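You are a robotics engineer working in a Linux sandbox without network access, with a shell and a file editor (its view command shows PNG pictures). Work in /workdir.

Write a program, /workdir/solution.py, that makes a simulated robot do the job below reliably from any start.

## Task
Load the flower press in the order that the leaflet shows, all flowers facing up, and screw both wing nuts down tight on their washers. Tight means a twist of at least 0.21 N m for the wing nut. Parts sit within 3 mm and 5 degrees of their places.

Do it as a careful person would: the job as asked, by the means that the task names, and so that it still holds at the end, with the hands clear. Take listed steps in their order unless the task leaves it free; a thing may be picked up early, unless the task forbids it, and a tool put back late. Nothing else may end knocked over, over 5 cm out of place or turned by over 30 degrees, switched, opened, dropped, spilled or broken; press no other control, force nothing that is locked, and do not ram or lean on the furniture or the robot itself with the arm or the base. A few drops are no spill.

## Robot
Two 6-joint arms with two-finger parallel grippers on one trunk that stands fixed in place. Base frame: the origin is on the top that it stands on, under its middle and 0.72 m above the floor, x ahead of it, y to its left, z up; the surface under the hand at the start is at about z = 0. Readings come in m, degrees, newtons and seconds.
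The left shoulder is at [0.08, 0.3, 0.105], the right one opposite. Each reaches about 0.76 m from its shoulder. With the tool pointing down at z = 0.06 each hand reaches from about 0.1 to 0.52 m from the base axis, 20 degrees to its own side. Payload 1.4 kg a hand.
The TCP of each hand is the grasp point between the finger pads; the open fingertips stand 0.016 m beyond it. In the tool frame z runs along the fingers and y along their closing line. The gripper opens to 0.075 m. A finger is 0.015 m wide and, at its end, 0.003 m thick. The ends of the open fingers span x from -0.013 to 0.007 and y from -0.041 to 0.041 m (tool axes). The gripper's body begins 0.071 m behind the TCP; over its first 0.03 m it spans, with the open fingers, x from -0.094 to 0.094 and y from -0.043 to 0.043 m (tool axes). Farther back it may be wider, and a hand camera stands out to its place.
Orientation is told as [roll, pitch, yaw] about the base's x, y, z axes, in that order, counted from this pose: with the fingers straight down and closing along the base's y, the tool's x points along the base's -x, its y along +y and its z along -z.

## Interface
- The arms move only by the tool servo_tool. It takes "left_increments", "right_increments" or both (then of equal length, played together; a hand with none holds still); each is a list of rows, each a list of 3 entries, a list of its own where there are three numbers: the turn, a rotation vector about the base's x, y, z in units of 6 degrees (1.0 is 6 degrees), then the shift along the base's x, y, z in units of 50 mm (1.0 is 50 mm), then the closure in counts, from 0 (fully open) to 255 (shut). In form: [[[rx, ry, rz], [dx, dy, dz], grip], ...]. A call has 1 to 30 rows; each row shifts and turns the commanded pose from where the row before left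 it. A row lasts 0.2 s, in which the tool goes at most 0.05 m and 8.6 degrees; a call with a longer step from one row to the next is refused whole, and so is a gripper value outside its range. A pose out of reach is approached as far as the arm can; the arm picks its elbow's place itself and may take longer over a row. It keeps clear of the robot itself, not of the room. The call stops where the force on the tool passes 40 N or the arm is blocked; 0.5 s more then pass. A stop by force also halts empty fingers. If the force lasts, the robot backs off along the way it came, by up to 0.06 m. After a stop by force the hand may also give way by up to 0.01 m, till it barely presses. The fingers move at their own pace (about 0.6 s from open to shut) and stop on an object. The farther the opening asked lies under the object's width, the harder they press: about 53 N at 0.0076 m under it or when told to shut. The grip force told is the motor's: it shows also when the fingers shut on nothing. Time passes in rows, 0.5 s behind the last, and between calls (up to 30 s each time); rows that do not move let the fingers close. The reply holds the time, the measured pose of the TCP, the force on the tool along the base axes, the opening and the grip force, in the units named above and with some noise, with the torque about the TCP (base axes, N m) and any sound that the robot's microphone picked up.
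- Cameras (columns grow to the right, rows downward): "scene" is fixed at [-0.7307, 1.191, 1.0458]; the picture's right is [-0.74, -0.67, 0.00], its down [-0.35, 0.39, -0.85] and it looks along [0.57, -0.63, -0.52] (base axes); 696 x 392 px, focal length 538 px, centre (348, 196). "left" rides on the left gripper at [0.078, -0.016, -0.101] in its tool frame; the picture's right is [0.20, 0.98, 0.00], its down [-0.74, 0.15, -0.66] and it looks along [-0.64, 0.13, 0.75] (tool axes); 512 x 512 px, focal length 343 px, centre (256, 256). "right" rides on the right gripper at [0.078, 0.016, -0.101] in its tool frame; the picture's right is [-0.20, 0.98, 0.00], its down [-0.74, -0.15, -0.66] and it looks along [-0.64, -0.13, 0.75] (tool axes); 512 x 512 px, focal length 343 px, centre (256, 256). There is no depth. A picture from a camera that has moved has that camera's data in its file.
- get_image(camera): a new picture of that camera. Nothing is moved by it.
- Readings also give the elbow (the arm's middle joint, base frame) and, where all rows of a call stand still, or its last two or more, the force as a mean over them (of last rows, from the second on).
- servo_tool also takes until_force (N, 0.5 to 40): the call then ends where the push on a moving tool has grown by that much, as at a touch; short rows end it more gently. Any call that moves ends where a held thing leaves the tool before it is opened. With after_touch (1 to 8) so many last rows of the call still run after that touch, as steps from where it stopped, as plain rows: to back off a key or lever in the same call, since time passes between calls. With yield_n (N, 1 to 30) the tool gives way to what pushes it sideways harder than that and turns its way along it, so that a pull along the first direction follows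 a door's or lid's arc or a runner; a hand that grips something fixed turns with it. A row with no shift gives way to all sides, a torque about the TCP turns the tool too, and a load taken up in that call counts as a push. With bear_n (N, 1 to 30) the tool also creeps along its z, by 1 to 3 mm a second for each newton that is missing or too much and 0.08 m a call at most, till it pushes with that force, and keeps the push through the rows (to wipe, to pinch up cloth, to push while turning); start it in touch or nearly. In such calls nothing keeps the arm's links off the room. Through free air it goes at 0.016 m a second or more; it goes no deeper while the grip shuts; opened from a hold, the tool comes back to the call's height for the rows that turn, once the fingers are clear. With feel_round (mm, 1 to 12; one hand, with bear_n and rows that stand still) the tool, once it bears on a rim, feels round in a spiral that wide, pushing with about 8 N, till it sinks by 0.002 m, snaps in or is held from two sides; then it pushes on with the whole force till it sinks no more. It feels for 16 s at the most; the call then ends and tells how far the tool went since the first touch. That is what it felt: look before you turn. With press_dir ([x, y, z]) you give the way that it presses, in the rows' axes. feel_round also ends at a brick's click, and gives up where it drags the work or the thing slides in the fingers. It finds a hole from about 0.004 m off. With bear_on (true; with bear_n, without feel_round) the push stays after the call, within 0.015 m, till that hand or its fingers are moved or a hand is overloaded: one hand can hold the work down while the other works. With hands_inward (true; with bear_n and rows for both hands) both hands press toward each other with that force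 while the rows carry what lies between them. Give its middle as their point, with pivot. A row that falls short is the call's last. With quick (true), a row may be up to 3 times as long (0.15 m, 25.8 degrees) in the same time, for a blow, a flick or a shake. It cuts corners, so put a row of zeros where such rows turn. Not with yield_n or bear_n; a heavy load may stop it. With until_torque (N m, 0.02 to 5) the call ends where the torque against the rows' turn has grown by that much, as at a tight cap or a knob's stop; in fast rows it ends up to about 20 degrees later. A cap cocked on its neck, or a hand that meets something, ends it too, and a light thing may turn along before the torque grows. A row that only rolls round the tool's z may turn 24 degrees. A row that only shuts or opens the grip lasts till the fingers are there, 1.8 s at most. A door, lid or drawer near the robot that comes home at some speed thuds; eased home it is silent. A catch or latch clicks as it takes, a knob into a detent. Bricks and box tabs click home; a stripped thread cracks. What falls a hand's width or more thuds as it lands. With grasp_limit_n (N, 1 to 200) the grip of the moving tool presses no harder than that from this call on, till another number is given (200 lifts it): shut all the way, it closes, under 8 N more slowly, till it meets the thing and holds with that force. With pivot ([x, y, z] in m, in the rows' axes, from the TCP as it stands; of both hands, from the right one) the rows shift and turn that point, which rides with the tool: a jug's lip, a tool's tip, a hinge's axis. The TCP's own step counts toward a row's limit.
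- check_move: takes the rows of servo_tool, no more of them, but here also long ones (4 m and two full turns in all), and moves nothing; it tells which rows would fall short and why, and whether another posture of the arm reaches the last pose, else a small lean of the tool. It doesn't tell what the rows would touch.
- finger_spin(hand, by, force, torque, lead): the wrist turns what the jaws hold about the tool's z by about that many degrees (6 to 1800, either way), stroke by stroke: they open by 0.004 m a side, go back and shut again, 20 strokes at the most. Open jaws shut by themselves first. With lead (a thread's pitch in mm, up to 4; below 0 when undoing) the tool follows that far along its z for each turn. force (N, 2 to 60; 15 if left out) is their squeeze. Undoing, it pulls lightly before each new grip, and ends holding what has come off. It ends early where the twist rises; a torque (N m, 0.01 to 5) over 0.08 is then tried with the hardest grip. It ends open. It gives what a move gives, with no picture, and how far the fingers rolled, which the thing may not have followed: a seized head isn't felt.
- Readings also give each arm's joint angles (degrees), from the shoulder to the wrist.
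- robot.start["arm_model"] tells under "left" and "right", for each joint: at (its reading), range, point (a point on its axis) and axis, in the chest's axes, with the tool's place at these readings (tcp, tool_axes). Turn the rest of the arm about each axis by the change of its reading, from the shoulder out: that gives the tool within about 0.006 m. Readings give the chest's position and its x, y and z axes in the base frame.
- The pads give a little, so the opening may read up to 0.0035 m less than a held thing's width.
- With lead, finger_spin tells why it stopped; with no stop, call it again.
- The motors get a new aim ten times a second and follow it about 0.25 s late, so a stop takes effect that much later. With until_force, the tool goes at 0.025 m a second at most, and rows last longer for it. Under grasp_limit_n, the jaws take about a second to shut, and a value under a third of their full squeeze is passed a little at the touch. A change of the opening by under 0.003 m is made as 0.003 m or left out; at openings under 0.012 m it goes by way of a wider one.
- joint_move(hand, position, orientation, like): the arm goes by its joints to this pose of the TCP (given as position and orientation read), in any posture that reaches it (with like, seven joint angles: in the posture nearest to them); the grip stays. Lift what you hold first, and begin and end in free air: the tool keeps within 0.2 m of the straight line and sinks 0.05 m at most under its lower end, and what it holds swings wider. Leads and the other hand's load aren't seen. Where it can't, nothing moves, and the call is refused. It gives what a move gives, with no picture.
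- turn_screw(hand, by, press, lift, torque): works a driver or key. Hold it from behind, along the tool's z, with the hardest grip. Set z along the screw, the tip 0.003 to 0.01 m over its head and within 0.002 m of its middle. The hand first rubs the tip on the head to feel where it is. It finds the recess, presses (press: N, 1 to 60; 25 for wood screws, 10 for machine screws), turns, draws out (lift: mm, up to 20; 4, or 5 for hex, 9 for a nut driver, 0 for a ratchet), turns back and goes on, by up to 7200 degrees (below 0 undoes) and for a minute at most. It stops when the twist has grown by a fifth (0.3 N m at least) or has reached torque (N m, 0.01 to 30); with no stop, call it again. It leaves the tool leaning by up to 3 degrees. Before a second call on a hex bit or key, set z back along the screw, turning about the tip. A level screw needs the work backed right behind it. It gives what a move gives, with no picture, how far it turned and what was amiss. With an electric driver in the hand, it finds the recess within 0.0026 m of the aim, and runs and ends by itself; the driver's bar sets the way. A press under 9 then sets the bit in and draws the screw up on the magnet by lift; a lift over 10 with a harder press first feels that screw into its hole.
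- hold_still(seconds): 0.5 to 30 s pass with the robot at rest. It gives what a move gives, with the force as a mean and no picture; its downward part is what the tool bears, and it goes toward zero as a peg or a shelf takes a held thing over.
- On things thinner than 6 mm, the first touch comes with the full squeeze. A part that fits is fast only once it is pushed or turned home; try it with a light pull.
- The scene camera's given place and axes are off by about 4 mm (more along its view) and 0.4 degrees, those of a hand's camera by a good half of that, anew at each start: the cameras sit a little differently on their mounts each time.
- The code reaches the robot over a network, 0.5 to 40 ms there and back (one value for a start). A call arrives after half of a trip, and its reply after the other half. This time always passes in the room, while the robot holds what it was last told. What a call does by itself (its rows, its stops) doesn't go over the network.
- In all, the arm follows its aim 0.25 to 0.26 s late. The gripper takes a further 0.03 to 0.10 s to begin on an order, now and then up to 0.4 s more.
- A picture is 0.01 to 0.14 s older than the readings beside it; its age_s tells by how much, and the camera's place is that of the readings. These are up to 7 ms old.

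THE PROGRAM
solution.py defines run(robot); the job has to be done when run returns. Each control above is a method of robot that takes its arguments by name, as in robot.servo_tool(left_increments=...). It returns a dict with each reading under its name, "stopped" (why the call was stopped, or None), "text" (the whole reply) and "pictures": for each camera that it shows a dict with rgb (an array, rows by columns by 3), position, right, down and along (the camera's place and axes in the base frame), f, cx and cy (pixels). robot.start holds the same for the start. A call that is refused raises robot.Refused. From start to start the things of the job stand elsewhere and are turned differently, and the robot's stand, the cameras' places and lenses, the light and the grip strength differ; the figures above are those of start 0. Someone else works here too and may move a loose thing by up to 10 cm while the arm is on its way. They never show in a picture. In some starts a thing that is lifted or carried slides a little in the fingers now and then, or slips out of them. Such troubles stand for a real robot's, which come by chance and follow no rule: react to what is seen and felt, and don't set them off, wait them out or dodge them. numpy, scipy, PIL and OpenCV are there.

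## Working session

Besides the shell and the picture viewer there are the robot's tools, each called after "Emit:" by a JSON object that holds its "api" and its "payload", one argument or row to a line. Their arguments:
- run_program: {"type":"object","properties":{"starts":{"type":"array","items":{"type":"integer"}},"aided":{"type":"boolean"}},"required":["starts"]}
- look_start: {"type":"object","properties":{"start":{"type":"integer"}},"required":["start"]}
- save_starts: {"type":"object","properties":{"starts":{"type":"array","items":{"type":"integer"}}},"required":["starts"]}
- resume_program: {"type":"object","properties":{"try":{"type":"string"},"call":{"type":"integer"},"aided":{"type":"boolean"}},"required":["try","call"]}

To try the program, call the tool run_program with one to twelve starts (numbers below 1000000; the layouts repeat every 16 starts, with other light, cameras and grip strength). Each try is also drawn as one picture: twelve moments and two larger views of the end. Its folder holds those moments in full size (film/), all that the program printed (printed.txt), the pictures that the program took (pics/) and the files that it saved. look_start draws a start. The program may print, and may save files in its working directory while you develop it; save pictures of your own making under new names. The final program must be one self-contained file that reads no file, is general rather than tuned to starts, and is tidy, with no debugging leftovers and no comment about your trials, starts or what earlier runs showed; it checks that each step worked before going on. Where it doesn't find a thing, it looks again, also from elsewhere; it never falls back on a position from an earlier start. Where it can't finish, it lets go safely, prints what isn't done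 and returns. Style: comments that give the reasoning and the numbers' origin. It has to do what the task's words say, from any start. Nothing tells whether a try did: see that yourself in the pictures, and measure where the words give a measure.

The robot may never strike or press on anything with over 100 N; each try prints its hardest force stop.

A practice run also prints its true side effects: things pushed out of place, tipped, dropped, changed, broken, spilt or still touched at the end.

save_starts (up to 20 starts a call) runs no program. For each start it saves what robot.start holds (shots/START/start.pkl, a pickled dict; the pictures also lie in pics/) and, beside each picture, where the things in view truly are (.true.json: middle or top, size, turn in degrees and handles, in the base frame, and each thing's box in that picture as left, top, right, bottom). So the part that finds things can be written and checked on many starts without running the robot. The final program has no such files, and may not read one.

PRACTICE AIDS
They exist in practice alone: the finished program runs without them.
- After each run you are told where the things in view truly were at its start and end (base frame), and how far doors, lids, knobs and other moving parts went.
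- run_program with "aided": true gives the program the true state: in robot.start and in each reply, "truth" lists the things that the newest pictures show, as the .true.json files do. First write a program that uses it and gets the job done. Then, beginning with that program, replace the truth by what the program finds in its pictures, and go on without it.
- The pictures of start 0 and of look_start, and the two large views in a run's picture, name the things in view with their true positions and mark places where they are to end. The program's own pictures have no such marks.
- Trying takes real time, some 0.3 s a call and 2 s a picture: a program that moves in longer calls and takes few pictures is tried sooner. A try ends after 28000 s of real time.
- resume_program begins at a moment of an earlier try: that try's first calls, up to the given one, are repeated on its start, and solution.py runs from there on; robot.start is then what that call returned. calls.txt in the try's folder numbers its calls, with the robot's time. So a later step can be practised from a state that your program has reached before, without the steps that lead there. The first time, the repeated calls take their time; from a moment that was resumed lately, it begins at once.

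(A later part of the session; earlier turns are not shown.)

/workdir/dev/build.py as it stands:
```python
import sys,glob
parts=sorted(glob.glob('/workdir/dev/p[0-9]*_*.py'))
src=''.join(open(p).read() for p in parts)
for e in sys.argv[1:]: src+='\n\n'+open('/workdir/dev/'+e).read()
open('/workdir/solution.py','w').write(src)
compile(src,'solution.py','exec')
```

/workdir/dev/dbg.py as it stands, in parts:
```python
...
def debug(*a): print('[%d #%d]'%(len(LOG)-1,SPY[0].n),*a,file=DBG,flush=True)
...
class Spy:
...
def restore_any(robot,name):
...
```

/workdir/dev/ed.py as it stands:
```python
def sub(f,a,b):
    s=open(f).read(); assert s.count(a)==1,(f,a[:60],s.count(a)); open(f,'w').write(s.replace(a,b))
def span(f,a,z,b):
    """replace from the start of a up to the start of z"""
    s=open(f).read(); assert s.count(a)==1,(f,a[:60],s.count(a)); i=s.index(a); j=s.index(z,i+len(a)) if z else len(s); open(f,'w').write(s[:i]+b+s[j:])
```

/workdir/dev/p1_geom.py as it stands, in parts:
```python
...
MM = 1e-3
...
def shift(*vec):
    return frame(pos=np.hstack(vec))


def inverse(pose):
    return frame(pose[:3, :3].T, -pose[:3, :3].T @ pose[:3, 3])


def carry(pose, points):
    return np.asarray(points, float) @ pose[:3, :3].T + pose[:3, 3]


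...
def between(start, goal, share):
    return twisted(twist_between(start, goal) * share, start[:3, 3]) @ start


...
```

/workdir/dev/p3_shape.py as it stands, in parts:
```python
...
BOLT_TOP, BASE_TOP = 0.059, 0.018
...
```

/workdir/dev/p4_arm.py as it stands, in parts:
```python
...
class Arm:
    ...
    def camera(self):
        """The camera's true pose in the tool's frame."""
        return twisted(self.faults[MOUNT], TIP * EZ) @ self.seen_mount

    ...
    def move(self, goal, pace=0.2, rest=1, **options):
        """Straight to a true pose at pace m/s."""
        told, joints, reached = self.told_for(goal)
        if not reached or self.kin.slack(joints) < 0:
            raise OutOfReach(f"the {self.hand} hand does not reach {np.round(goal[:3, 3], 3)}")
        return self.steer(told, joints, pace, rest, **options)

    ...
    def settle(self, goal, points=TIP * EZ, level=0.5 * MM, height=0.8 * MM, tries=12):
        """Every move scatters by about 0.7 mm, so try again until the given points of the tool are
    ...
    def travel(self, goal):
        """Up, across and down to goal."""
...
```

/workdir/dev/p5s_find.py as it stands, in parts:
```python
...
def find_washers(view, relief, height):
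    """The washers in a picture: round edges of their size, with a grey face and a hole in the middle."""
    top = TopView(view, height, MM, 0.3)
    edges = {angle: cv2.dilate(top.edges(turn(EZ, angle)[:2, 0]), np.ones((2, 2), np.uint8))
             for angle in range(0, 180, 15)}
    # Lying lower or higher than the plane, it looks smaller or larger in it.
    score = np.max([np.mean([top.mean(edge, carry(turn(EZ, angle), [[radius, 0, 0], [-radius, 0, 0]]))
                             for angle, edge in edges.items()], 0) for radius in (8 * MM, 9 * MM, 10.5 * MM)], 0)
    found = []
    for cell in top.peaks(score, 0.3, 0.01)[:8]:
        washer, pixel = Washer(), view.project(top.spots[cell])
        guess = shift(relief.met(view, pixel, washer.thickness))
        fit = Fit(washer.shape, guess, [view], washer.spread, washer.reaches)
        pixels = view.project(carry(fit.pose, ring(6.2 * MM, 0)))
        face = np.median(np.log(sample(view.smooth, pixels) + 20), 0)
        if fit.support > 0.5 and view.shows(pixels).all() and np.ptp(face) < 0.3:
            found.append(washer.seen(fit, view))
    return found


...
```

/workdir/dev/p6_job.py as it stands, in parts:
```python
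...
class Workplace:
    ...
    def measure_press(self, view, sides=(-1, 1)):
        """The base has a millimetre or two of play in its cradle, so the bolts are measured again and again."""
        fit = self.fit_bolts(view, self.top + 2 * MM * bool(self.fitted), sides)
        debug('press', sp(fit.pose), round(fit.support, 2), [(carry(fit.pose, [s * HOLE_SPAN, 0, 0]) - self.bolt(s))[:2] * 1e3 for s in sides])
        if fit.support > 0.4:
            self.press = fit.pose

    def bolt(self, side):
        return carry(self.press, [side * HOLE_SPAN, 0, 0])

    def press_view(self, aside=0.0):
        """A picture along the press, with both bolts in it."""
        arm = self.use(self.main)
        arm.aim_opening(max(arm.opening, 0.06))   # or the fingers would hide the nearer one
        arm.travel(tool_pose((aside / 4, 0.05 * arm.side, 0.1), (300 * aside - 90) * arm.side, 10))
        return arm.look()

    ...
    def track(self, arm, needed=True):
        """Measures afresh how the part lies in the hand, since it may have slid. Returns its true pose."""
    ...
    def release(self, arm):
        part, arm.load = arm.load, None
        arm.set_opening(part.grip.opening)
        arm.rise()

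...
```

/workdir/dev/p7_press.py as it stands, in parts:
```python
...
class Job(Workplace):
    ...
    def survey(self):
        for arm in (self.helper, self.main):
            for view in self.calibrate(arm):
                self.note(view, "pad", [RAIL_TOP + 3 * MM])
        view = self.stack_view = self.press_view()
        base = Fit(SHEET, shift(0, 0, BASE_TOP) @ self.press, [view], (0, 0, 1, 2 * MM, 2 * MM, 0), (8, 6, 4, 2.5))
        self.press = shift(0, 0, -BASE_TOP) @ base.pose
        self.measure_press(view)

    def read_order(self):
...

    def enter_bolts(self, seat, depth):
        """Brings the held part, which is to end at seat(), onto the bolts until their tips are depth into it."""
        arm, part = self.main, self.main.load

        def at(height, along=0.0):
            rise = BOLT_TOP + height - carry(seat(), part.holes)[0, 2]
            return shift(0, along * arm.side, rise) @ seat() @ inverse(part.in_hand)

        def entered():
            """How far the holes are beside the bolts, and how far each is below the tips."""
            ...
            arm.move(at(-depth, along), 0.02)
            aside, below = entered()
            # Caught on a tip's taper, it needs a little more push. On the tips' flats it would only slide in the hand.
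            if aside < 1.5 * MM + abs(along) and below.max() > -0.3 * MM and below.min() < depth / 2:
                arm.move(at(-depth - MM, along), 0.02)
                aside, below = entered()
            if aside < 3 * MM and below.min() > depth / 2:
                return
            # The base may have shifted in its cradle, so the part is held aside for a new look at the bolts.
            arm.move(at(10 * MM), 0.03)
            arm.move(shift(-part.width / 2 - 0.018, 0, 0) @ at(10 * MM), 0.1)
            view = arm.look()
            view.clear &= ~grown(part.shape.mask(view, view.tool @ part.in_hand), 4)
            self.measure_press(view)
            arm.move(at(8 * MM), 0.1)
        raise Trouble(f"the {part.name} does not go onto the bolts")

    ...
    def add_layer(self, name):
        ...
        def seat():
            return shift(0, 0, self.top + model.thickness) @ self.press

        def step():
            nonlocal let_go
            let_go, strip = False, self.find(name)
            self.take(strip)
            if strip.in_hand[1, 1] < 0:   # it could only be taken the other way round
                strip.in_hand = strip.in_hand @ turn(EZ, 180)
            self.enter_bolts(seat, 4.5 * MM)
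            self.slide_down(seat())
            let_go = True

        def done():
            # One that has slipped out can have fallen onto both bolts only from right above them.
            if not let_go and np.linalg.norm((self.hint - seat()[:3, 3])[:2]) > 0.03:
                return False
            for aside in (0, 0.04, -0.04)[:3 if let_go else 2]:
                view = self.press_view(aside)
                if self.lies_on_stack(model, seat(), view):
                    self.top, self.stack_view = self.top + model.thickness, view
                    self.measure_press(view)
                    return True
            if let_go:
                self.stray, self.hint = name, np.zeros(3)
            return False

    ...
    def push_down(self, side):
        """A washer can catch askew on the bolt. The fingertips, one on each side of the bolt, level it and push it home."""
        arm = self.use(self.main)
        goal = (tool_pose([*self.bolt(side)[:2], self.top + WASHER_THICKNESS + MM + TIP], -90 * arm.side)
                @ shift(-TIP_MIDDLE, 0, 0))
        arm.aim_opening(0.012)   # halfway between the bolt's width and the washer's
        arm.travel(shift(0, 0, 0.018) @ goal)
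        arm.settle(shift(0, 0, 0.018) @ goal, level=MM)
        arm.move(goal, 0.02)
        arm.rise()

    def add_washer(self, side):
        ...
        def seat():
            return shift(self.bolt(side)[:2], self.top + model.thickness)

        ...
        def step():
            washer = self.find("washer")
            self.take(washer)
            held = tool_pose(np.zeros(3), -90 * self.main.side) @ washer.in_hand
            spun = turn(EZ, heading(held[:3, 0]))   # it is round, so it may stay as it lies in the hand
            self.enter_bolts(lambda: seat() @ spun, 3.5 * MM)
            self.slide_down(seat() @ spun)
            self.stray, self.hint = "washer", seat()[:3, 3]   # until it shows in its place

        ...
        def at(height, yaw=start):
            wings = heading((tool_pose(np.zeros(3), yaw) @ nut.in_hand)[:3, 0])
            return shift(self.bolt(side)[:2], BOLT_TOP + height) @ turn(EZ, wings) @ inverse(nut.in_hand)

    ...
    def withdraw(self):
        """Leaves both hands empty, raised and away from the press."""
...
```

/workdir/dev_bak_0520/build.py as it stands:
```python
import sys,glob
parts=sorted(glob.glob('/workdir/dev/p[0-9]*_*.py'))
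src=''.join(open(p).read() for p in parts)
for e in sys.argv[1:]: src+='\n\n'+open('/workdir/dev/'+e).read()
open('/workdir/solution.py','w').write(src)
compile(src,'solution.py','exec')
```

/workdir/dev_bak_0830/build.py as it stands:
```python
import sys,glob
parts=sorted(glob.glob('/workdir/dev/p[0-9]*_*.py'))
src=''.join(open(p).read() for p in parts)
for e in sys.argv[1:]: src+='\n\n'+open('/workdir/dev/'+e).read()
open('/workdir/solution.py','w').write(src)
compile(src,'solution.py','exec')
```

```bash
cd /workdir/dev; cat > e.py <<'E'
from ed import *
f='p7_press.py'
sub(f,'''    def enter_bolts(self, seat, depth):
        """Brings the held part, which is to end at seat(), onto the bolts until their tips are depth into it."""''',
'''    def enter_bolts(self, seat, depth, near):
        """Brings the held part, which is to end at seat(), onto the bolts until their tips are depth into it.
        near is the side of the bolt that is nearest to the camera."""''')
sub(f,'''            # The base may have shifted in its cradle, so the part is held aside for a new look at the bolts.
''','''            # The base may have shifted in its cradle, so the part is held aside for a new look at the near bolt.
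''')
sub(f,'''            self.measure_press(view)
            arm.move(at(8 * MM), 0.1)''','''            self.measure_press(view, [near])
            arm.move(at(8 * MM), 0.1)''')
sub(f,'''            self.enter_bolts(seat, 4.5 * MM)
''','''            # The tips' tapers catch a hole from 1.9 mm on the arm's side to 1.2 mm beyond: the aim is in between.
            self.enter_bolts(lambda: seat() @ shift(-0.4 * MM, 0, 0), 4.5 * MM, -1)
''')
sub(f,'''seat() @ spun, 3.5 * MM)''','''seat() @ spun, 3.5 * MM, side)''')
sub(f,'''            # One that has slipped out can have fallen onto both bolts only from right above them.
            if not let_go and np.linalg.norm((self.hint - seat()[:3, 3])[:2]) > 0.03:
                return False
''','''            # One that has slipped out can have fallen onto both bolts only from right above them.
            if not let_go and np.linalg.norm((self.hint - seat()[:3, 3])[:2]) > 0.03:
                self.measure_press(self.press_view())
                return False
''')
sub(f,'''        """A washer can catch askew on the bolt. The fingertips, one on each side of the bolt, level it and push it home."""''',
'''        """A washer can catch askew on the bolt. The fingertips, one on each side, level it and push it home."""''')
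sub('p5s_find.py','np.ptp(face) < 0.3:','np.ptp(face) < 0.4:')
E
PYTHONPATH=. python3 e.py; cat p4_arm.py
```

```text
# ---------------------------------------------------------------------------
# The arms
# ---------------------------------------------------------------------------

class Trouble(Exception):
    """A step has failed in a way that its own retries could not put right."""


class OutOfReach(Trouble):
    """An arm's joints, or the robot's own body, bar a move."""


class Lost(Trouble):
    """A part is not where it was believed to be, in the hand or on the table."""

    def __init__(self, part, what):
        super().__init__(f"the {part.name} {what}")
        self.part = part


FAILURES = (Trouble, np.linalg.LinAlgError)   # the latter from a picture that leaves a fit undetermined
MAX_OPENING = 0.075
JOINT_MARGIN = 3.0               # degrees
CARRY_HEIGHT = 0.095             # of the TCP: a held part then clears the bolts by 20 mm
HOVER = 0.020                    # the last look before a grip is taken from this far above it
CLEAR_OF_MAST = 0.18             # from this x on, in the base frame, the hand may stand at any yaw
UPRIGHT_REACH = 0.38             # farther from the shoulder, the wrist can't keep the hand upright
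FOLDED_REACH = 0.15              # nearer to it, the hand's camera may meet the upper arm
BODY_ROW = 385                   # from this row on, a hand's camera sees the gripper's body
TURNING = [0, 1, 3, 4, 5, 6]     # the third of the seven listed joints is a dummy
# How far each joint usually stays behind its aim through friction, in degrees.
STICTION = np.radians([0.06, 0.18, 0.16, 0.42, 0.46, 0.58])
WRIST = np.arange(6) > 2
# The left hand camera in its tool's frame, as the pictures tell it; the right one is its mirror image.
LEFT_CAMERA = frame(np.array([[0.2028, -0.7385, -0.6430], [0.9792, 0.1530, 0.1332], [0.0, -0.6566, 0.7542]]),
                    [0.0782, -0.0162, -0.1010])

# What stands between the motors' readings and the true pose: usual value and spread of each figure.
OFFSET, PLAY, SAG, MOUNT, FOOT = (slice(6 * k, 6 * k + 6) for k in range(5))
FAULT_MEAN = np.r_[np.zeros(6),                                        # the joints' zeros
                   np.radians([-0.12, -0.04, 0, -0.04, -0.05, -0.08]),  # slack in the gears
                   np.radians([0, 1.6, 0, 5.5, 6.5, 0]),                # sag, per metre of lever
                   np.zeros(6),                                        # the camera on its mount
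                   np.radians([0, -0.9, 0]), 0, 0, 0]                  # the arm's foot against the mat
FAULT_SPREAD = np.r_[np.radians([2.0, 2.0, 2.5, 3.0, 3.0, 4.0]), np.radians([0.04] * 6),
                     np.radians([0.01, 1.5, 2.0, 2.0, 2.0, 2.0]), np.radians([0.25] * 3), [0.05 * MM] * 3,
                     np.radians([0.5, 0.5, 2.0]), 0.025, 0.025, 0.006]
UNEXPLAINED = np.r_[np.radians([0.12] * 3), [0.4 * MM] * 3]   # what these figures leave over


class Kinematics:
    """One arm's joints as the robot describes them, in the base frame."""

    def __init__(self, model, chest):
        self.rest = np.radians(np.array(model["at"])[TURNING])
        self.limits = np.radians(np.array(model["range"])[TURNING])
        self.limits[2, 0] = np.radians(32)   # with the elbow straighter than this, the hand wobbles
        self.points = carry(chest, np.array(model["point"])[TURNING])
        self.axes = unit(np.array(model["axis"])[TURNING] @ chest[:3, :3].T)
        self.tool = chest @ frame(Rotation.from_matrix(np.array(model["tool_axes"]).T).as_matrix(), model["tcp"])

    @staticmethod
    def chain(points, axes, angles):
        """Turns each joint by its angle. Returns the last link's motion and the moved joints."""
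        motion, new_points, new_axes = np.eye(4), [], []
        for point, axis, angle in zip(points, axes, angles):
            new_points.append(motion[:3, :3] @ point + motion[:3, 3])
            new_axes.append(motion[:3, :3] @ axis)
            rot = rotation(axis * angle)
            motion = motion @ frame(rot, point - rot @ point)
        return motion, np.array(new_points), np.array(new_axes)

    def forward(self, joints):
        motion, points, axes = self.chain(self.points, self.axes, joints - self.rest)
        return motion @ self.tool, points, axes

    @staticmethod
    def jacobian(points, axes, pivot):
        return np.c_[axes, np.cross(axes, pivot - points)].T

    def solve(self, goal, seed):
        """The joint angles for a pose, in the posture of seed, and whether they reach it."""
        joints = seed.copy()
        scale = np.r_[[0.2] * 3, 1, 1, 1]
        for _ in range(60):
            tool, points, axes = self.forward(joints)
            miss = twist_between(tool, goal) * scale
            if np.linalg.norm(miss) < 0.05 * MM:
                break
            jac = self.jacobian(points, axes, tool[:3, 3]) * scale[:, None]
            step = np.linalg.solve(jac.T @ jac + 1e-5 * np.eye(6), jac.T @ miss)
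            joints += step / max(1.0, np.abs(step).max() / 0.35)
        joints[5] = wrap(joints[5], 2 * np.pi)
        return joints, np.linalg.norm(miss) < MM

    def slack(self, joints):
        """Degrees to the nearest joint limit."""
        return np.degrees(np.minimum(joints - self.limits[:, 0], self.limits[:, 1] - joints).min())


class Arm:
    """One arm, driven in true poses in the mat's frame. Every picture of the grid is a measurement
    of where the hand really is; from these it keeps learning how the readings err."""

    def __init__(self, robot, hand, mat):
        self.robot, self.hand = robot, hand
        self.side = 1 if hand == "left" else -1
        self.to_mat = inverse(mat)
        start = robot.start
        self.kin = Kinematics(start["arm_model"][hand],
                              frame(np.array(start["chest axes"]).T, start["chest position"]))
        mirror = np.diag([1.0, self.side, 1.0, 1.0])
        self.mount = mirror @ LEFT_CAMERA @ np.diag([self.side, 1.0, 1.0, 1.0])
        self.faults = FAULT_MEAN.copy()
        self.fixes = []              # the measurements so far
        self.last_fix = None         # (told pose, what the model left unexplained there)
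        self.seen_mount = self.mount # the mount as the fingertips in the pictures show it
        self.tip_views = []
        self.grip = 0
        self.load = None             # the part in the hand
        self.barred = []             # the poses at which it has run into something
        self.play = np.zeros(6)      # on which side of its slack each joint lies, -1 to 1
        self.told = None
        self.take(start)
        self.aim = self.told         # the commanded pose

    # -- readings ------------------------------------------------------------

    def take(self, reply):
        told = frame(Rotation.from_euler("xyz", reply[self.hand + "_orientation"], degrees=True).as_matrix()
                     @ FINGERS_DOWN, reply[self.hand + "_position"])
        joints = np.radians(np.array(reply[self.hand + "_joint angles"])[TURNING])
        if self.told is not None:
            moved = joints - self.joints
            if np.abs(moved).max() < np.radians(3):   # the pose is told more finely than the angles
                moved = np.linalg.solve(self.jacobian(), twist_between(self.told, told))
            self.play = np.clip(self.play + moved / np.radians(0.15), -1, 1)
        self.told, self.joints = told, joints
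        self.opening = reply[self.hand + "_gripper_width"]
        self.squeeze = reply[self.hand + "_finger_force"]
        debug_force(self, reply)
        self.torque = self.to_mat[:3, :3] @ reply[self.hand + "_wrist_torque"]
        return reply

    def distance(self, spot):
        """From the shoulder's upright axis."""
        return np.linalg.norm((carry(self.to_mat, self.kin.points[0]) - spot)[:2])

    def jacobian(self):
        return self.kin.jacobian(*self.kin.forward(self.joints)[1:], self.told[:3, 3])

    # -- from readings to true poses -----------------------------------------

    def posture(self, joints, play):
        """The joints' places and axes, and the levers on which the arm's weight acts at them."""
        tool, points, axes = self.kin.forward(joints)
        hand = (points[5] + tool[:3, 3]) / 2
        weights_at = np.array([hand, 0.3 * points[2] + 0.35 * (points[3] + hand), (points[3] + hand) / 2,
                               hand, hand, hand])
        return points, axes, (np.cross(weights_at - points, -EZ) * axes).sum(1), play

    def distortion(self, posture):
        """The motion that takes a told pose to the true one, and the true joints."""
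        points, axes, levers, play = posture
        errors = self.faults[OFFSET] + self.faults[PLAY] * play + self.faults[SAG] * levers
        motion, points, axes = self.kin.chain(points, axes, errors)
        foot = self.to_mat @ twisted(self.faults[FOOT], self.kin.points[0])
        return foot @ motion, carry(foot, points), axes @ foot[:3, :3].T

    @property
    def base(self):
        """The robot's base frame. In the start's posture a hand's reading is true to 2 mm or so,
        while the scene camera has placed the mat only to a centimetre."""
        told = self.kin.forward(self.kin.rest)[0]
        true = self.distortion(self.posture(self.kin.rest, np.zeros(6)))[0] @ told
        return shift((true - self.to_mat @ told)[:2, 3], 0) @ self.to_mat

    @property
    def camera(self):
        """The camera's true pose in the tool's frame."""
        return twisted(self.faults[MOUNT], TIP * EZ) @ self.seen_mount

    def refit(self):
        """Gauss-Newton on all measurements, the newer ones counting more."""
        for _ in range(4 if len(self.fixes) < 4 else 1):
            normal = np.diag(FAULT_SPREAD ** -2.0)
            slope = normal @ (FAULT_MEAN - self.faults)
            for age, (told, posture, seen, information) in enumerate(reversed(self.fixes[-60:])):
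                motion, points, axes = self.distortion(posture)
                camera = motion @ told @ self.camera
                joints = self.kin.jacobian(points, axes, camera[:3, 3])
                foot = twist_moved(camera[:3, 3] - points[0]) @ np.kron(np.eye(2), self.to_mat[:3, :3])
                tool = motion @ told
                mount = twist_moved(camera[:3, 3] - carry(tool, TIP * EZ)) @ np.kron(np.eye(2), tool[:3, :3])
                jac = np.hstack([joints, joints * posture[3], joints * posture[2], mount, foot])
                miss = twist_between(camera, seen)
                weight = information / (1 + age / 15)
                if len(self.fixes) > 4:
                    weight = weight / (1 + miss @ information @ miss / 40)
                normal += jac.T @ weight @ jac
                slope += jac.T @ weight @ miss
            self.faults = self.faults + np.linalg.solve(normal, slope)

    def find_fingertips(self, picture):
        """The camera sits up to 5 mm off its told place. The open fingertips in its pictures show
        where; several pictures are used, since a dark background can hide a dark finger."""
        view = View(picture)
        view.pose = self.mount
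        self.tip_views.append(view)
        steps = np.arange(-5, 5.1, 2.5) * MM   # close enough for one of them to catch both fingers
        guesses = [shift(self.mount[:3, :3] @ [x, y, z]) for x in steps for y in steps for z in (-3.5 * MM, 3.5 * MM)]
        fit = best_fit(finger_shape(self.opening, [(0, 2)]), guesses, self.tip_views,
                       [0, 0, 0.3] + [5 * MM] * 3, (8, 5, 3, 2, 1.5, 1.5),
                       ignore=lambda points, *_: points[:, 2] < points[:, 2].max() - 8 * MM)
        debug('tips', sp(fit.pose), round(fit.support, 2))
        self.seen_mount = inverse(fit.pose) @ self.mount

    def correction(self, told):
        """Close to where the last picture was taken, what the model left over there still applies."""
        if self.last_fix is None:
            return np.eye(4)
        there, leftover, pivot = self.last_fix
        away = twist_between(there, told)
        share = np.exp(-np.sum(away[3:] ** 2) / 0.08 ** 2 - np.sum(away[:3] ** 2) / np.radians(50) ** 2)
        return twisted(leftover * share, pivot)

    @property
    def pose(self):
        """The tool's true pose now."""
        return self.correction(self.told) @ self.distortion(self.posture(self.joints, self.play))[0] @ self.told

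    def told_for(self, goal, seed=None):
        """The reading at which the tool truly is at goal, its joint angles, and if it is in reach."""
        told = self.told @ inverse(self.pose) @ goal
        joints = seed = self.joints if seed is None else seed
        for _ in range(3):
            joints, reached = self.kin.solve(told, joints)
            play = np.clip(self.play + (joints - seed) / np.radians(0.15), -1, 1)
            told = inverse(self.correction(told) @ self.distortion(self.posture(joints, play))[0]) @ goal
        return told, joints, reached

    def room(self, goal):
        """Degrees to the nearest joint limit at goal; negative if it is out of reach."""
        _, joints, reached = self.told_for(goal)
        return self.kin.slack(joints) if reached else -90.0

    def look(self, afresh=False):
        """A new picture, with its true pose if enough of the grid shows in it. With afresh, the pose
        is found without trusting the model, which needs the kit as it is laid out at first."""
        picture = self.robot.get_image(camera=self.hand)["pictures"][self.hand]
        if len(self.tip_views) < 5 and self.opening > MAX_OPENING - MM:
            self.find_fingertips(picture)
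        view = View(picture)
        told = view.told @ inverse(self.mount)
        posture = self.posture(self.joints, self.play)
        view.tool = self.correction(told) @ self.distortion(posture)[0] @ told
        view.pose = view.tool @ self.camera
        view.clear &= ~grown(finger_shape(self.opening).mask(view, view.tool), 3)
        view.clear[BODY_ROW:] = False
        grid = GridLines(view)
        if afresh:
            found = grid.search(view.pose)
            found = found and grid.right_square(found[0])
        else:
            found = grid.fit(view.pose) or len(grid.pixels) > 800 and grid.search(view.pose)
        if found:
            seen, information = found
            view.surprise = twist_between(view.pose, seen)
            self.fixes.append((told, posture, seen,
                               np.linalg.inv(np.linalg.inv(information) + np.diag(UNEXPLAINED ** 2))))
            self.refit()
            expected = self.distortion(posture)[0] @ told @ self.camera
            # Where little of the grid shows, the model has its say in the directions that it leaves open.
            prior = np.diag((2 * UNEXPLAINED) ** -2.0)
            leftover = np.linalg.solve(information + prior, information @ twist_between(expected, seen))
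            self.last_fix = (told, leftover, expected[:3, 3])
            view.pose = twisted(leftover, expected[:3, 3]) @ expected
            view.tool = view.pose @ inverse(self.camera)
        return view

    # -- motion --------------------------------------------------------------

    def row(self, before, aim):
        step = twist_between(before, aim)
        return [(np.degrees(step[:3]) / 6).tolist(), (step[3:] / 0.05).tolist(), self.grip]

    def play_rows(self, aims, **options):
        rows = [self.row(*pair) for pair in zip([self.aim] + aims, aims)]
        try:
            reply = self.take(self.robot.servo_tool(**{self.hand + "_increments": rows}, **options))
        except self.robot.Refused as refusal:
            raise Trouble(f"a move of the {self.hand} arm was refused: {refusal}") from refusal
        short = "out of reach" in reply["text"]
        self.aim = self.told if reply["stopped"] or short else aims[-1]
        if short and apart(self.told, aims[-1]) > 0.02:
            raise OutOfReach(f"the {self.hand} arm cannot follow its path")
        return reply["stopped"]

    @property
    def holds(self):
        return self.squeeze > 1.0 and self.opening > 3 * MM

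    def send(self, aims, **options):
        """Plays a list of aims (told poses) as rows. Returns why it stopped early, or None."""
        steps = [(before, aim, twist_between(before, aim)) for before, aim in zip([self.aim] + aims, aims)]
        aims = [between(before, aim, share) for before, aim, step in steps for share in np.linspace(0, 1, 2 + int(
            max(np.linalg.norm(step[:3]) / np.radians(8.5), np.linalg.norm(step[3:]) / 0.049)))[1:]]
        for first in range(0, len(aims), 30):
            stopped = self.play_rows(aims[first:first + 30], **options)
            if self.load and (stopped or not self.holds):
                self.play_rows([self.aim] * 4)   # empty fingers go on closing
                if not self.holds:
                    part, self.load = self.load, None
                    part.pose = self.pose @ part.in_hand
                    raise Lost(part, f"has slipped out of the {self.hand} hand")
            if stopped:
                return stopped
        return None

    def line_to(self, aim, joints, pace):
        """Aims along a straight line, easing in and out, with the wrist turning the way its range allows."""
        start, by_joints = self.aim, np.degrees((joints - self.joints)[[0, 5]] @ self.kin.axes[[0, 5], 2])
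        yaw = by_joints + wrap(tool_yaw(aim) - tool_yaw(start) - by_joints)
        lean = rotation_vector((turn(EZ, yaw) @ start)[:3, :3].T @ aim[:3, :3])
        way = aim[:3, 3] - start[:3, 3]
        span = max(np.linalg.norm(way) / min(pace * 0.2, 0.045), (abs(yaw) + np.degrees(np.linalg.norm(lean))) / 8)
        count = int(np.ceil(span - 1e-6))
        shares = np.r_[0.5, np.ones(count - 1), 0.5] if count > 1 else np.ones(1)
        return [shift(way * share) @ turn(EZ, yaw * share, start[:3, 3]) @ start @ frame(rotation(lean * share))
                for share in np.cumsum(shares) / shares.sum()]

    def move(self, goal, pace=0.2, rest=1, **options):
        """Straight to a true pose at pace m/s."""
        told, joints, reached = self.told_for(goal)
        if not reached or self.kin.slack(joints) < 0:
            raise OutOfReach(f"the {self.hand} hand does not reach {np.round(goal[:3, 3], 3)}")
        return self.steer(told, joints, pace, rest, **options)

    def steer(self, told, joints, pace, rest, **options):
        """Straight to a told pose. Each joint is aimed past its goal by what friction will keep it
        behind, which brings the hand within a millimetre or two."""
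        jac = self.kin.jacobian(*self.kin.forward(joints)[1:], told[:3, 3])
        wanted = joints - self.joints
        if np.abs(wanted).max() < np.radians(3):
            wanted = np.linalg.solve(jac, twist_between(self.told, told))
        # A wrist joint that sticks can't make a very small step: the first three joints make up for it.
        idle = WRIST & (np.abs(wanted) < STICTION / 2)
        change = np.where(idle, -wanted, 0)
        change[:3] = -np.linalg.solve(jac[3:, :3], jac[3:] @ change)
        behind = np.clip(np.linalg.solve(self.jacobian(), twist_between(self.told, self.aim)), -0.01, 0.01)
        kept = np.where(WRIST, 0.5 * idle, 0.55 ** len(self.line_to(told, joints, pace)))
        lead = np.clip((wanted + change) * np.where(WRIST, 2, 0.35), -STICTION, STICTION) + kept * behind
        aim = twisted(jac @ (change + lead), told[:3, 3]) @ told
        stopped = self.send(self.line_to(aim, joints, pace) + [aim] * rest, **options)
        if stopped and not options:
            self.barred.append(self.pose)
            raise Trouble(f"the {self.hand} arm was stopped: {stopped}")
        if not stopped:
            # The robot's record of its aim drifts from ours, by some hundredths of a millimetre a call.
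            drift = np.clip(twist_between(self.told, told) / 4, -UNEXPLAINED, UNEXPLAINED)
            self.aim = twisted(-drift, aim[:3, 3]) @ aim
        return stopped

    def settle(self, goal, points=TIP * EZ, level=0.5 * MM, height=0.8 * MM, tries=12):
        """Every move scatters by about 0.7 mm, so try again until the given points of the tool are
        within level of their goal sideways and within height of it vertically."""
        for attempt in range(tries):
            off = np.atleast_2d(carry(self.pose, points) - carry(goal, points))
            miss = max(np.linalg.norm(off[:, :2], axis=1).max() / level, np.abs(off[:, 2]).max() / height)
            if miss < 1 + 0.05 * attempt:
                return
            self.move(goal, 0.05)

    def follow(self, goals, **options):
        """Through a chain of true poses, one to a row, with leads as in move."""
        aims, before, lead = [], self.joints, np.zeros(6)
        for goal in goals:
            told, joints, _ = self.told_for(goal, before)
            lead = np.clip(lead + 2 * (joints - before), -STICTION, STICTION)
            jac = self.kin.jacobian(*self.kin.forward(joints)[1:], told[:3, 3])
            aims.append(twisted(jac @ lead, told[:3, 3]) @ told)
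            before = joints
        return self.send(aims, **options)

    def over(self, pose):
        """The pose from which the hand goes down to a pose: at carrying height and about upright, clear
        of the robot's mast, and nearer to the shoulder if the wrist can't stay upright so far out."""
        pitch = np.clip(np.degrees(np.arctan2(-pose[2, 0], -pose[2, 2])), -10, 30)
        lean, height = tool_pose(np.zeros(3), tool_yaw(pose), pitch), max(CARRY_HEIGHT, pose[2, 3])
        if self.load:
            height = max(height, BOLT_TOP + 0.016 - self.load.corners(lean @ self.load.in_hand)[:, 2].min())
        spot = carry(inverse(self.to_mat), pose[:3, 3])
        spot[0] = max(spot[0], CLEAR_OF_MAST)
        out = (spot - self.kin.points[0]) * [1, 1, 0]
        poses = [shift(carry(self.to_mat, spot - back * unit(out))[:2], height) @ lean
                 for back in np.arange(0, max(np.linalg.norm(out) - 0.3, MM), 0.03)]
        return next((over for over in poses if self.room(over) > JOINT_MARGIN), poses[0])

    def way_up(self, pose):
        """The poses by which the hand leaves a pose: first straight up, if it is to go sideways or right itself."""
        over = self.over(pose)
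        aside = apart(shift(0, 0, over[2, 3] - pose[2, 3]) @ pose, over) > 0.012
        return [shift(0, 0, HOVER) @ pose] * bool(aside and pose[2, 3] < CARRY_HEIGHT - HOVER) + [over]

    def rise(self, tries=5):
        way = self.way_up(self.pose)
        try:
            for pose in way if apart(self.pose, way[-1]) > 8 * MM else ():
                self.move(pose, 0.1, rest=0)
        except OutOfReach:
            if not tries:
                raise
            debug('EASING')
            # Stretched or folded too far for the straight way, it first eases toward the middle of its reach.
            out = (self.told[:3, 3] - self.kin.points[0]) * [1, 1, 0]
            self.send([shift(0.01 * unit(out * (0.25 - np.linalg.norm(out))) + 5 * MM * EZ) @ self.told] * 2)
            self.rise(tries - 1)

    def travel(self, goal):
        """Up, across and down to goal."""
        if apart(shift(0, 0, goal[2, 3] - self.pose[2, 3]) @ self.pose, goal) > 0.012:
            self.rise()
            over = self.over(goal)
            if apart(over, goal) > 8 * MM:
                self.move(over, rest=0)
        self.move(goal, 0.1 if goal[2, 3] < CARRY_HEIGHT - 5 * MM else 0.2)

    def swing(self, degrees):
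        """To the posture that it had at the start, swung outward about the shoulder."""
        joints = self.kin.rest + np.radians(degrees * self.side * np.sign(self.kin.axes[0, 2])) * np.eye(6)[0]
        told = self.kin.forward(joints)[0]
        if apart(self.told, told) > 0.01:
            self.steer(told, joints, 0.2, 0)

    def follows(self, poses):
        """Whether the robot itself finds the way through these poses clear of its own body."""
        aims = [self.aim] + [self.told_for(pose)[0] for pose in self.way_up(self.pose) + poses]
        rows = [self.row(*pair) for pair in zip(aims, aims[1:])]
        return "fall short" not in self.robot.check_move(**{self.hand + "_increments": rows})["text"]

    def aim_opening(self, opening):
        """Sets the opening that the fingers go to during the next rows."""
        self.grip = int(round(np.clip(255 * (1 - opening / MAX_OPENING), 0, 255)))

    def set_opening(self, opening, **options):
        self.aim_opening(opening)
        return self.send([self.aim], **options)
```

```bash
cd /workdir/dev; cat > e23.py <<'E'
def run(robot):
    robot=Spy(robot); job=restore_any(robot,'lid')
    real=Job.enter_bolts; count=[0]
    def enter(job,seat,depth,near):
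        count[0]+=1
        if count[0]>2: return real(job,seat,depth,near)
        arm,part=job.main,job.main.load
        def at(height,off):
            rise=BOLT_TOP+height-carry(seat(),part.holes)[0,2]
            return shift(off[0],off[1],rise)@seat()@inverse(part.in_hand)
        off=np.array([[0,1.9],[1.8,0]])[count[0]-1]*MM
        arm.travel(at(12*MM,off)); job.track(arm)
        arm.settle(at(2*MM,off),carry(part.in_hand,part.holes),.6*MM,1.2*MM)
        arm.move(at(-1*MM,off),.02); job.skip=True
    Job.enter_bolts=enter
    slide=Job.slide_down
    def slide_down(job,seat):
        if getattr(job,'skip',False): job.skip=False; job.release(job.main)
        else: slide(job,seat)
    Job.slide_down=slide_down
    try:
        for side in (-1,1):
            job.add_washer(side)
            debug('EXTRA PUSH'); job.push_down(side); debug(job.main.force); job.press_view()
    except Trouble as e: print('TROUBLE',e)
    job.withdraw()
E
python3 build.py dbg.py e23.py; grep -n "checkpoint" ../runs/053_start215/debug.txt
```

```text
75:[32 #125] checkpoint read 125
187:[93 #391] checkpoint lid 391
```

Emit:
{"api": "resume_program", "payload": {
  "try": "053_start215",
  "call": 391
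}}

```text
start 215: the program ran to its end; ended at 1936 s after 1092 calls; force stops 0; side effects: none; picture: runs/055_start215/film.png
truly, at the start (base frame, m): corrugated card pad middle [0.275, 0.195, 0.017], turned 0.0 degrees; flower blotter middle [0.275, -0.177, 0.016], turned 0.0 degrees; corrugated card pad middle [0.275, 0.277, 0.017], turned 0.0 degrees; flower blotter middle [0.275, -0.259, 0.016], turned 0.0 degrees; corrugated card pad middle [0.275, 0.359, 0.017], turned 0.0 degrees; flower blotter middle [0.275, -0.095, 0.016], turned 0.0 degrees; corrugated card pad middle [0.275, 0.441, 0.017], turned 0.0 degrees; flower press lid middle [0.275, -0.34, 0.02], turned 0.0 degrees; washer middle [0.19, 0.025, 0.017], turned -90.0 degrees; washer middle [0.19, -0.025, 0.017], turned -90.0 degrees; wing nut middle [0.216, 0.135, 0.011], turned -102.0 degrees; wing nut middle [0.121, -0.071, 0.005], turned 115.0 degrees; flower press base middle [0.275, 0.05, 0.033], turned -90.0 degrees; project board middle [0.275, 0.05, 0.008], turned -90.0 degrees; leaflet middle [0.509, 0.02, 0.273], turned -94.0 degrees; yellow t-shirt middle [0.14, 0.64, 0.032], its own corners (two of the hem, then the upper outer ends) [[0.144, 0.561, 0.001], [0.141, 0.633, 0.001], [0.244, 0.679, 0.001], [0.065, 0.579, 0.001]], the middle of its top edge [0.165, 0.734, 0.002], 21% lying open
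truly, at the end (base frame, m): corrugated card pad middle [0.276, 0.05, 0.02], turned -90.0 degrees; flower blotter middle [0.276, 0.05, 0.023], turned -90.0 degrees; corrugated card pad middle [0.276, 0.05, 0.026], turned -90.0 degrees; flower blotter middle [0.276, 0.051, 0.029], turned -90.0 degrees; corrugated card pad middle [0.275, 0.051, 0.032], turned -90.0 degrees; flower blotter middle [0.274, 0.05, 0.034], turned -90.0 degrees; corrugated card pad middle [0.274, 0.051, 0.037], turned -90.0 degrees; flower press lid middle [0.275, 0.051, 0.044], turned -90.0 degrees; washer middle [0.272, 0.134, 0.057], turned -85.0 degrees; wing nut middle [0.184, 0.086, 0.012], turned -69.0 degrees; wing nut middle [0.121, -0.071, 0.005], turned 115.0 degrees; yellow t-shirt middle [0.14, 0.64, 0.032], its own corners (two of the hem, then the upper outer ends) [[0.144, 0.561, 0.001], [0.141, 0.633, 0.001], [0.244, 0.679, 0.001], [0.065, 0.579, 0.001]], the middle of its top edge [0.165, 0.734, 0.002], 21% lying open
Trying again: the washer is not where it was seen.
Trying again: the washer is not where it was seen.
Trying again: the washer is not where it was seen.
Trying again: the washer is not where it was seen.
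Trying again: the washer is not where it was seen.
Trying again: the washer is not where it was seen.
TROUBLE putting a washer on has failed 8 times
```

```bash
cd /workdir/dev; sed -e 's/array//g' -e 's/  */ /g' ../runs/055_start215/debug.txt | grep -v moved | head -70 | cut -c1-150
```

```text
[-1 #391] restored /workdir/runs/053_start215/ck_lid.pkl
[0 #395] note washer [ -0.21 -0.04 -0. -85.14 -24.85 17.61] 0.56 45 0 False
[0 #395] note washer [ -0.17 -0.04 0. -85.12 -74.9 17.61] 0.58 36 0 False
[0 #395] note washer [ -0.21 -0.03 -0. -85.14 -24.84 17.61] 0.56 45 1 False
[0 #395] note washer [ -0.18 -0.04 0. -85.12 -74.91 17.6 ] 0.58 36 1 False
[0 #396] grip left washer True 0 0 -90 [-85.14 -25.74 30.41] 26 0.002
[1 #400] hover washer [ -0.18 -0.07 -0. -85.18 -24.8 17.61] 0.5 [ 0.02 -0.04 -0. -0.04 0.04 -0. ] [0.29 0.12 0.3 0.15 1.52 0.99] [0.2 0. 2.8]
[2 #403] down washer [ -0.35 -0.06 0. -85.21 -24.32 17.61] 0.32 [-0.16 0.01 0. -0.02 0.48 0.01] [ 0.11 0.06 0.16 -0.55 1. -0.85] [ 1.2 -0.4 1.5]
[2 #404] closed 0.0168 52.2 [0.6 1.5 0.5]
[3 #405] gripped [-0.01 0. 0. -1.46 0.42 -0. ] 0.24 [127.03 127.16 0.35 0.13 0.1 12.06]
[4 #409] track [-1. 1.93 -0.06 -0.71 86.43 72.6 ] slip [-1.58 1.55 0.1 -0.12 -0.39 -0.14] 0.42 0.41
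[5 #415] washer [-0.03 0.01 -0. -0.37 -0.45 0.21] 0.11
[5 #415] press [ -0. -0. -89.76 -0.76 0.3 0. ] 0.37 [([-0.89, 0.1 ]), ([-0.08, 0.1 ])]
[6 #421] washer [-0.03 -0.01 -0. -1.07 -0.07 -0.02] 0.17
[6 #421] press [ -0. -0. -90.05 -0.33 0.37 0. ] 0.51 [([-0.04, 0.18]), ([-0.08, 0.18])]
[9 #430] note washer [ -0.21 0.11 -0. -84.98 -74.97 17.61] 0.61 75 1 False
[9 #430] note washer [ -0.22 0.13 0. -84.99 -74.97 17.61] 0.61 75 1 False
[10 #433] note washer [ -0.07 0.01 0. -85.01 -72.64 17.61] 0.64 29 1 False
[10 #433] note washer [ -0.07 0.01 0. -85. -72.62 17.61] 0.64 29 1 False
[11 #437] note washer [ -0.22 -0.07 0. -85.25 -74.71 17.61] 0.55 55 1 False
[11 #437] note washer [ -0.22 -0.07 0. -85.25 -74.73 17.61] 0.55 55 1 False
[16 #454] note washer [ -0.05 -0.52 0. -85.24 -75.04 17.62] 0.72 212 1 False
[16 #454] note washer [ -0.05 -0.52 0. -85.24 -75.04 17.62] 0.72 212 1 False
[18 #467] look 19 l look_at UNFIXED
[19 #467] note washer [ -0.17 -0.33 0. -81.18 -76.6 17.61] 0.67 56 1 False
[20 #472] note washer [ 0.02 -0.04 0. -85.05 -75.33 17.6 ] 0.65 89 1 False
[20 #472] note washer [ 0.02 -0.04 0. -85.05 -75.32 17.59] 0.65 88 1 False
[22 #481] note washer [ -0.01 -0.21 -0. -85.25 -75.16 17.61] 0.84 305 1 False
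[22 #481] note washer [ -0.02 -0.21 0. -85.25 -75.16 17.61] 0.84 305 1 False
[23 #491] look 24 l look_at [-1. 0.17 0. -0.05 3.99 0.81]
[24 #495] look 25 l look_at UNFIXED
[27 #508] look 28 l look_at [ 0.59 2.04 0.25 0.67 -3.6 7.62]
[28 #513] look 29 r look_at [ 1.62 0.19 -0.08 1.04 -6.24 1.61]
[29 #516] look 30 r look_at UNFIXED
[30 #520] look 31 r look_at UNFIXED
[34 #534] note washer [ -0.18 -0.07 -0. -85.1 -74.99 17.6 ] 0.58 52 1 False
[38 #553] note washer [ 0.02 -0.1 0. -85.32 -75.13 17.59] 0.78 74 1 False
[42 #570] note washer [ -0.07 -0.03 0. -84.87 -75.55 17.6 ] 0.51 19 1 False
[42 #575] look 43 l look_at UNFIXED
[45 #587] look 46 r look_at UNFIXED
[46 #590] grip left washer True 0 0 -90 [-85.25 -76.06 30.41] 21 0.002
[47 #593] hover washer [ 0.14 -0.22 -0. -85.11 -75.03 17.6 ] 0.47 [ 0.16 -0.01 -0. 0.14 0.14 -0.01] [ 0.43 0.02 0.03 0.01 0.64 -0.16] [-1. 2. 1.5]
[48 #597] down washer [ 0.08 -0.17 -0. -85.17 -74.98 17.6 ] 0.46 [-0.07 0.05 0. -0.06 0.05 -0. ] [-0. -0.03 -0.08 -0.48 -0.84 -0.77] [ 2.7 -7.2 -0.6]
[48 #598] closed 0.0168 52.1 [-1.1 3.6 -0.9]
[49 #599] gripped [-0.03 -0.01 0. -0.41 -1.39 0.04] 0.41 [-127.48 -127.03 0.55 1.28 0.22 12.93]
[50 #603] track [-6.74 -0.26 -0.1 0.1 83.78 69.88] slip [-6.96 -0.64 -0.02 0.06 -1.27 -2.74] 0.47 0.47
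[51 #620] washer [ 0.08 -0.02 0. 0.36 0.26 -0.15] 0.18
[51 #620] press [ -0. -0. -90.2 0.19 0.2 0. ] 0.5 [([ 0.74, -0.17]), ([ 0.3 , -0.17])]
[52 #635] washer [-0.04 -0.04 0. -0.71 0.54 -0.27] 0.15
[52 #635] press [ -0. -0. -90.16 0.17 0.23 0. ] 0.47 [([-0.08, 0.03]), ([0.04, 0.03])]
[53 #638] note washer [ -0.04 0.01 -0. -14.18 116.99 7.6 ] 0.78 258 0 False
[53 #638] note washer [ -0.04 0.01 -0. -14.18 116.99 7.61] 0.78 258 1 False
[53 #639] grip left washer True 0 0 90 [-14.18 117.89 22.3 ] 7 0
[54 #642] hover washer [ -0.04 -0.02 -0. -8.43 121.46 7.6 ] 0.21 [-0.01 -0.03 -0. 5.74 4.47 -0. ] [ 0.26 0.34 0.36 0.99 -0.51 -1.75] [0.4 2.1 3. ]
[54 #642] RECOVER the washer is not where it was seen
[54 #643] checkpoint r643 643
[55 #645] washer [-0.02 -0.03 -0. -0.65 0.12 -0.05] 0.17
[55 #645] press [ -0. -0. -90.22 0.06 0.15 0. ] 0.5 [([-0.02, -0.09]), ([-0.19, -0.08])]
[61 #665] note washer [ -0.02 -0.08 -0. -14.38 116.84 7.6 ] 0.81 206 0 False
[61 #665] note washer [ -0.02 -0.09 -0. -14.38 116.84 7.6 ] 0.81 210 1 False
[65 #678] note washer [ 0.06 -0.1 -0. -14.06 116.88 7.59] 0.67 48 1 False
[65 #678] note washer [ -0.12 0.14 0. -25.1 105.08 19.59] 0.64 52 1 True
[68 #694] look 69 l look_at UNFIXED
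[69 #694] note washer [ -0.03 0.07 0. -12.26 115.96 7.6 ] 0.64 30 1 False
[72 #713] look 73 l look_at [-0.76 0.18 0.05 0.71 2.51 -0. ]
[73 #717] look 74 l look_at UNFIXED
[74 #722] look 75 l look_at UNFIXED
[77 #733] look 78 r look_at [ 1.36 0.44 -0.07 1.42 -4.39 0.65]
[78 #736] look 79 r look_at UNFIXED
[79 #740] look 80 r look_at UNFIXED
```

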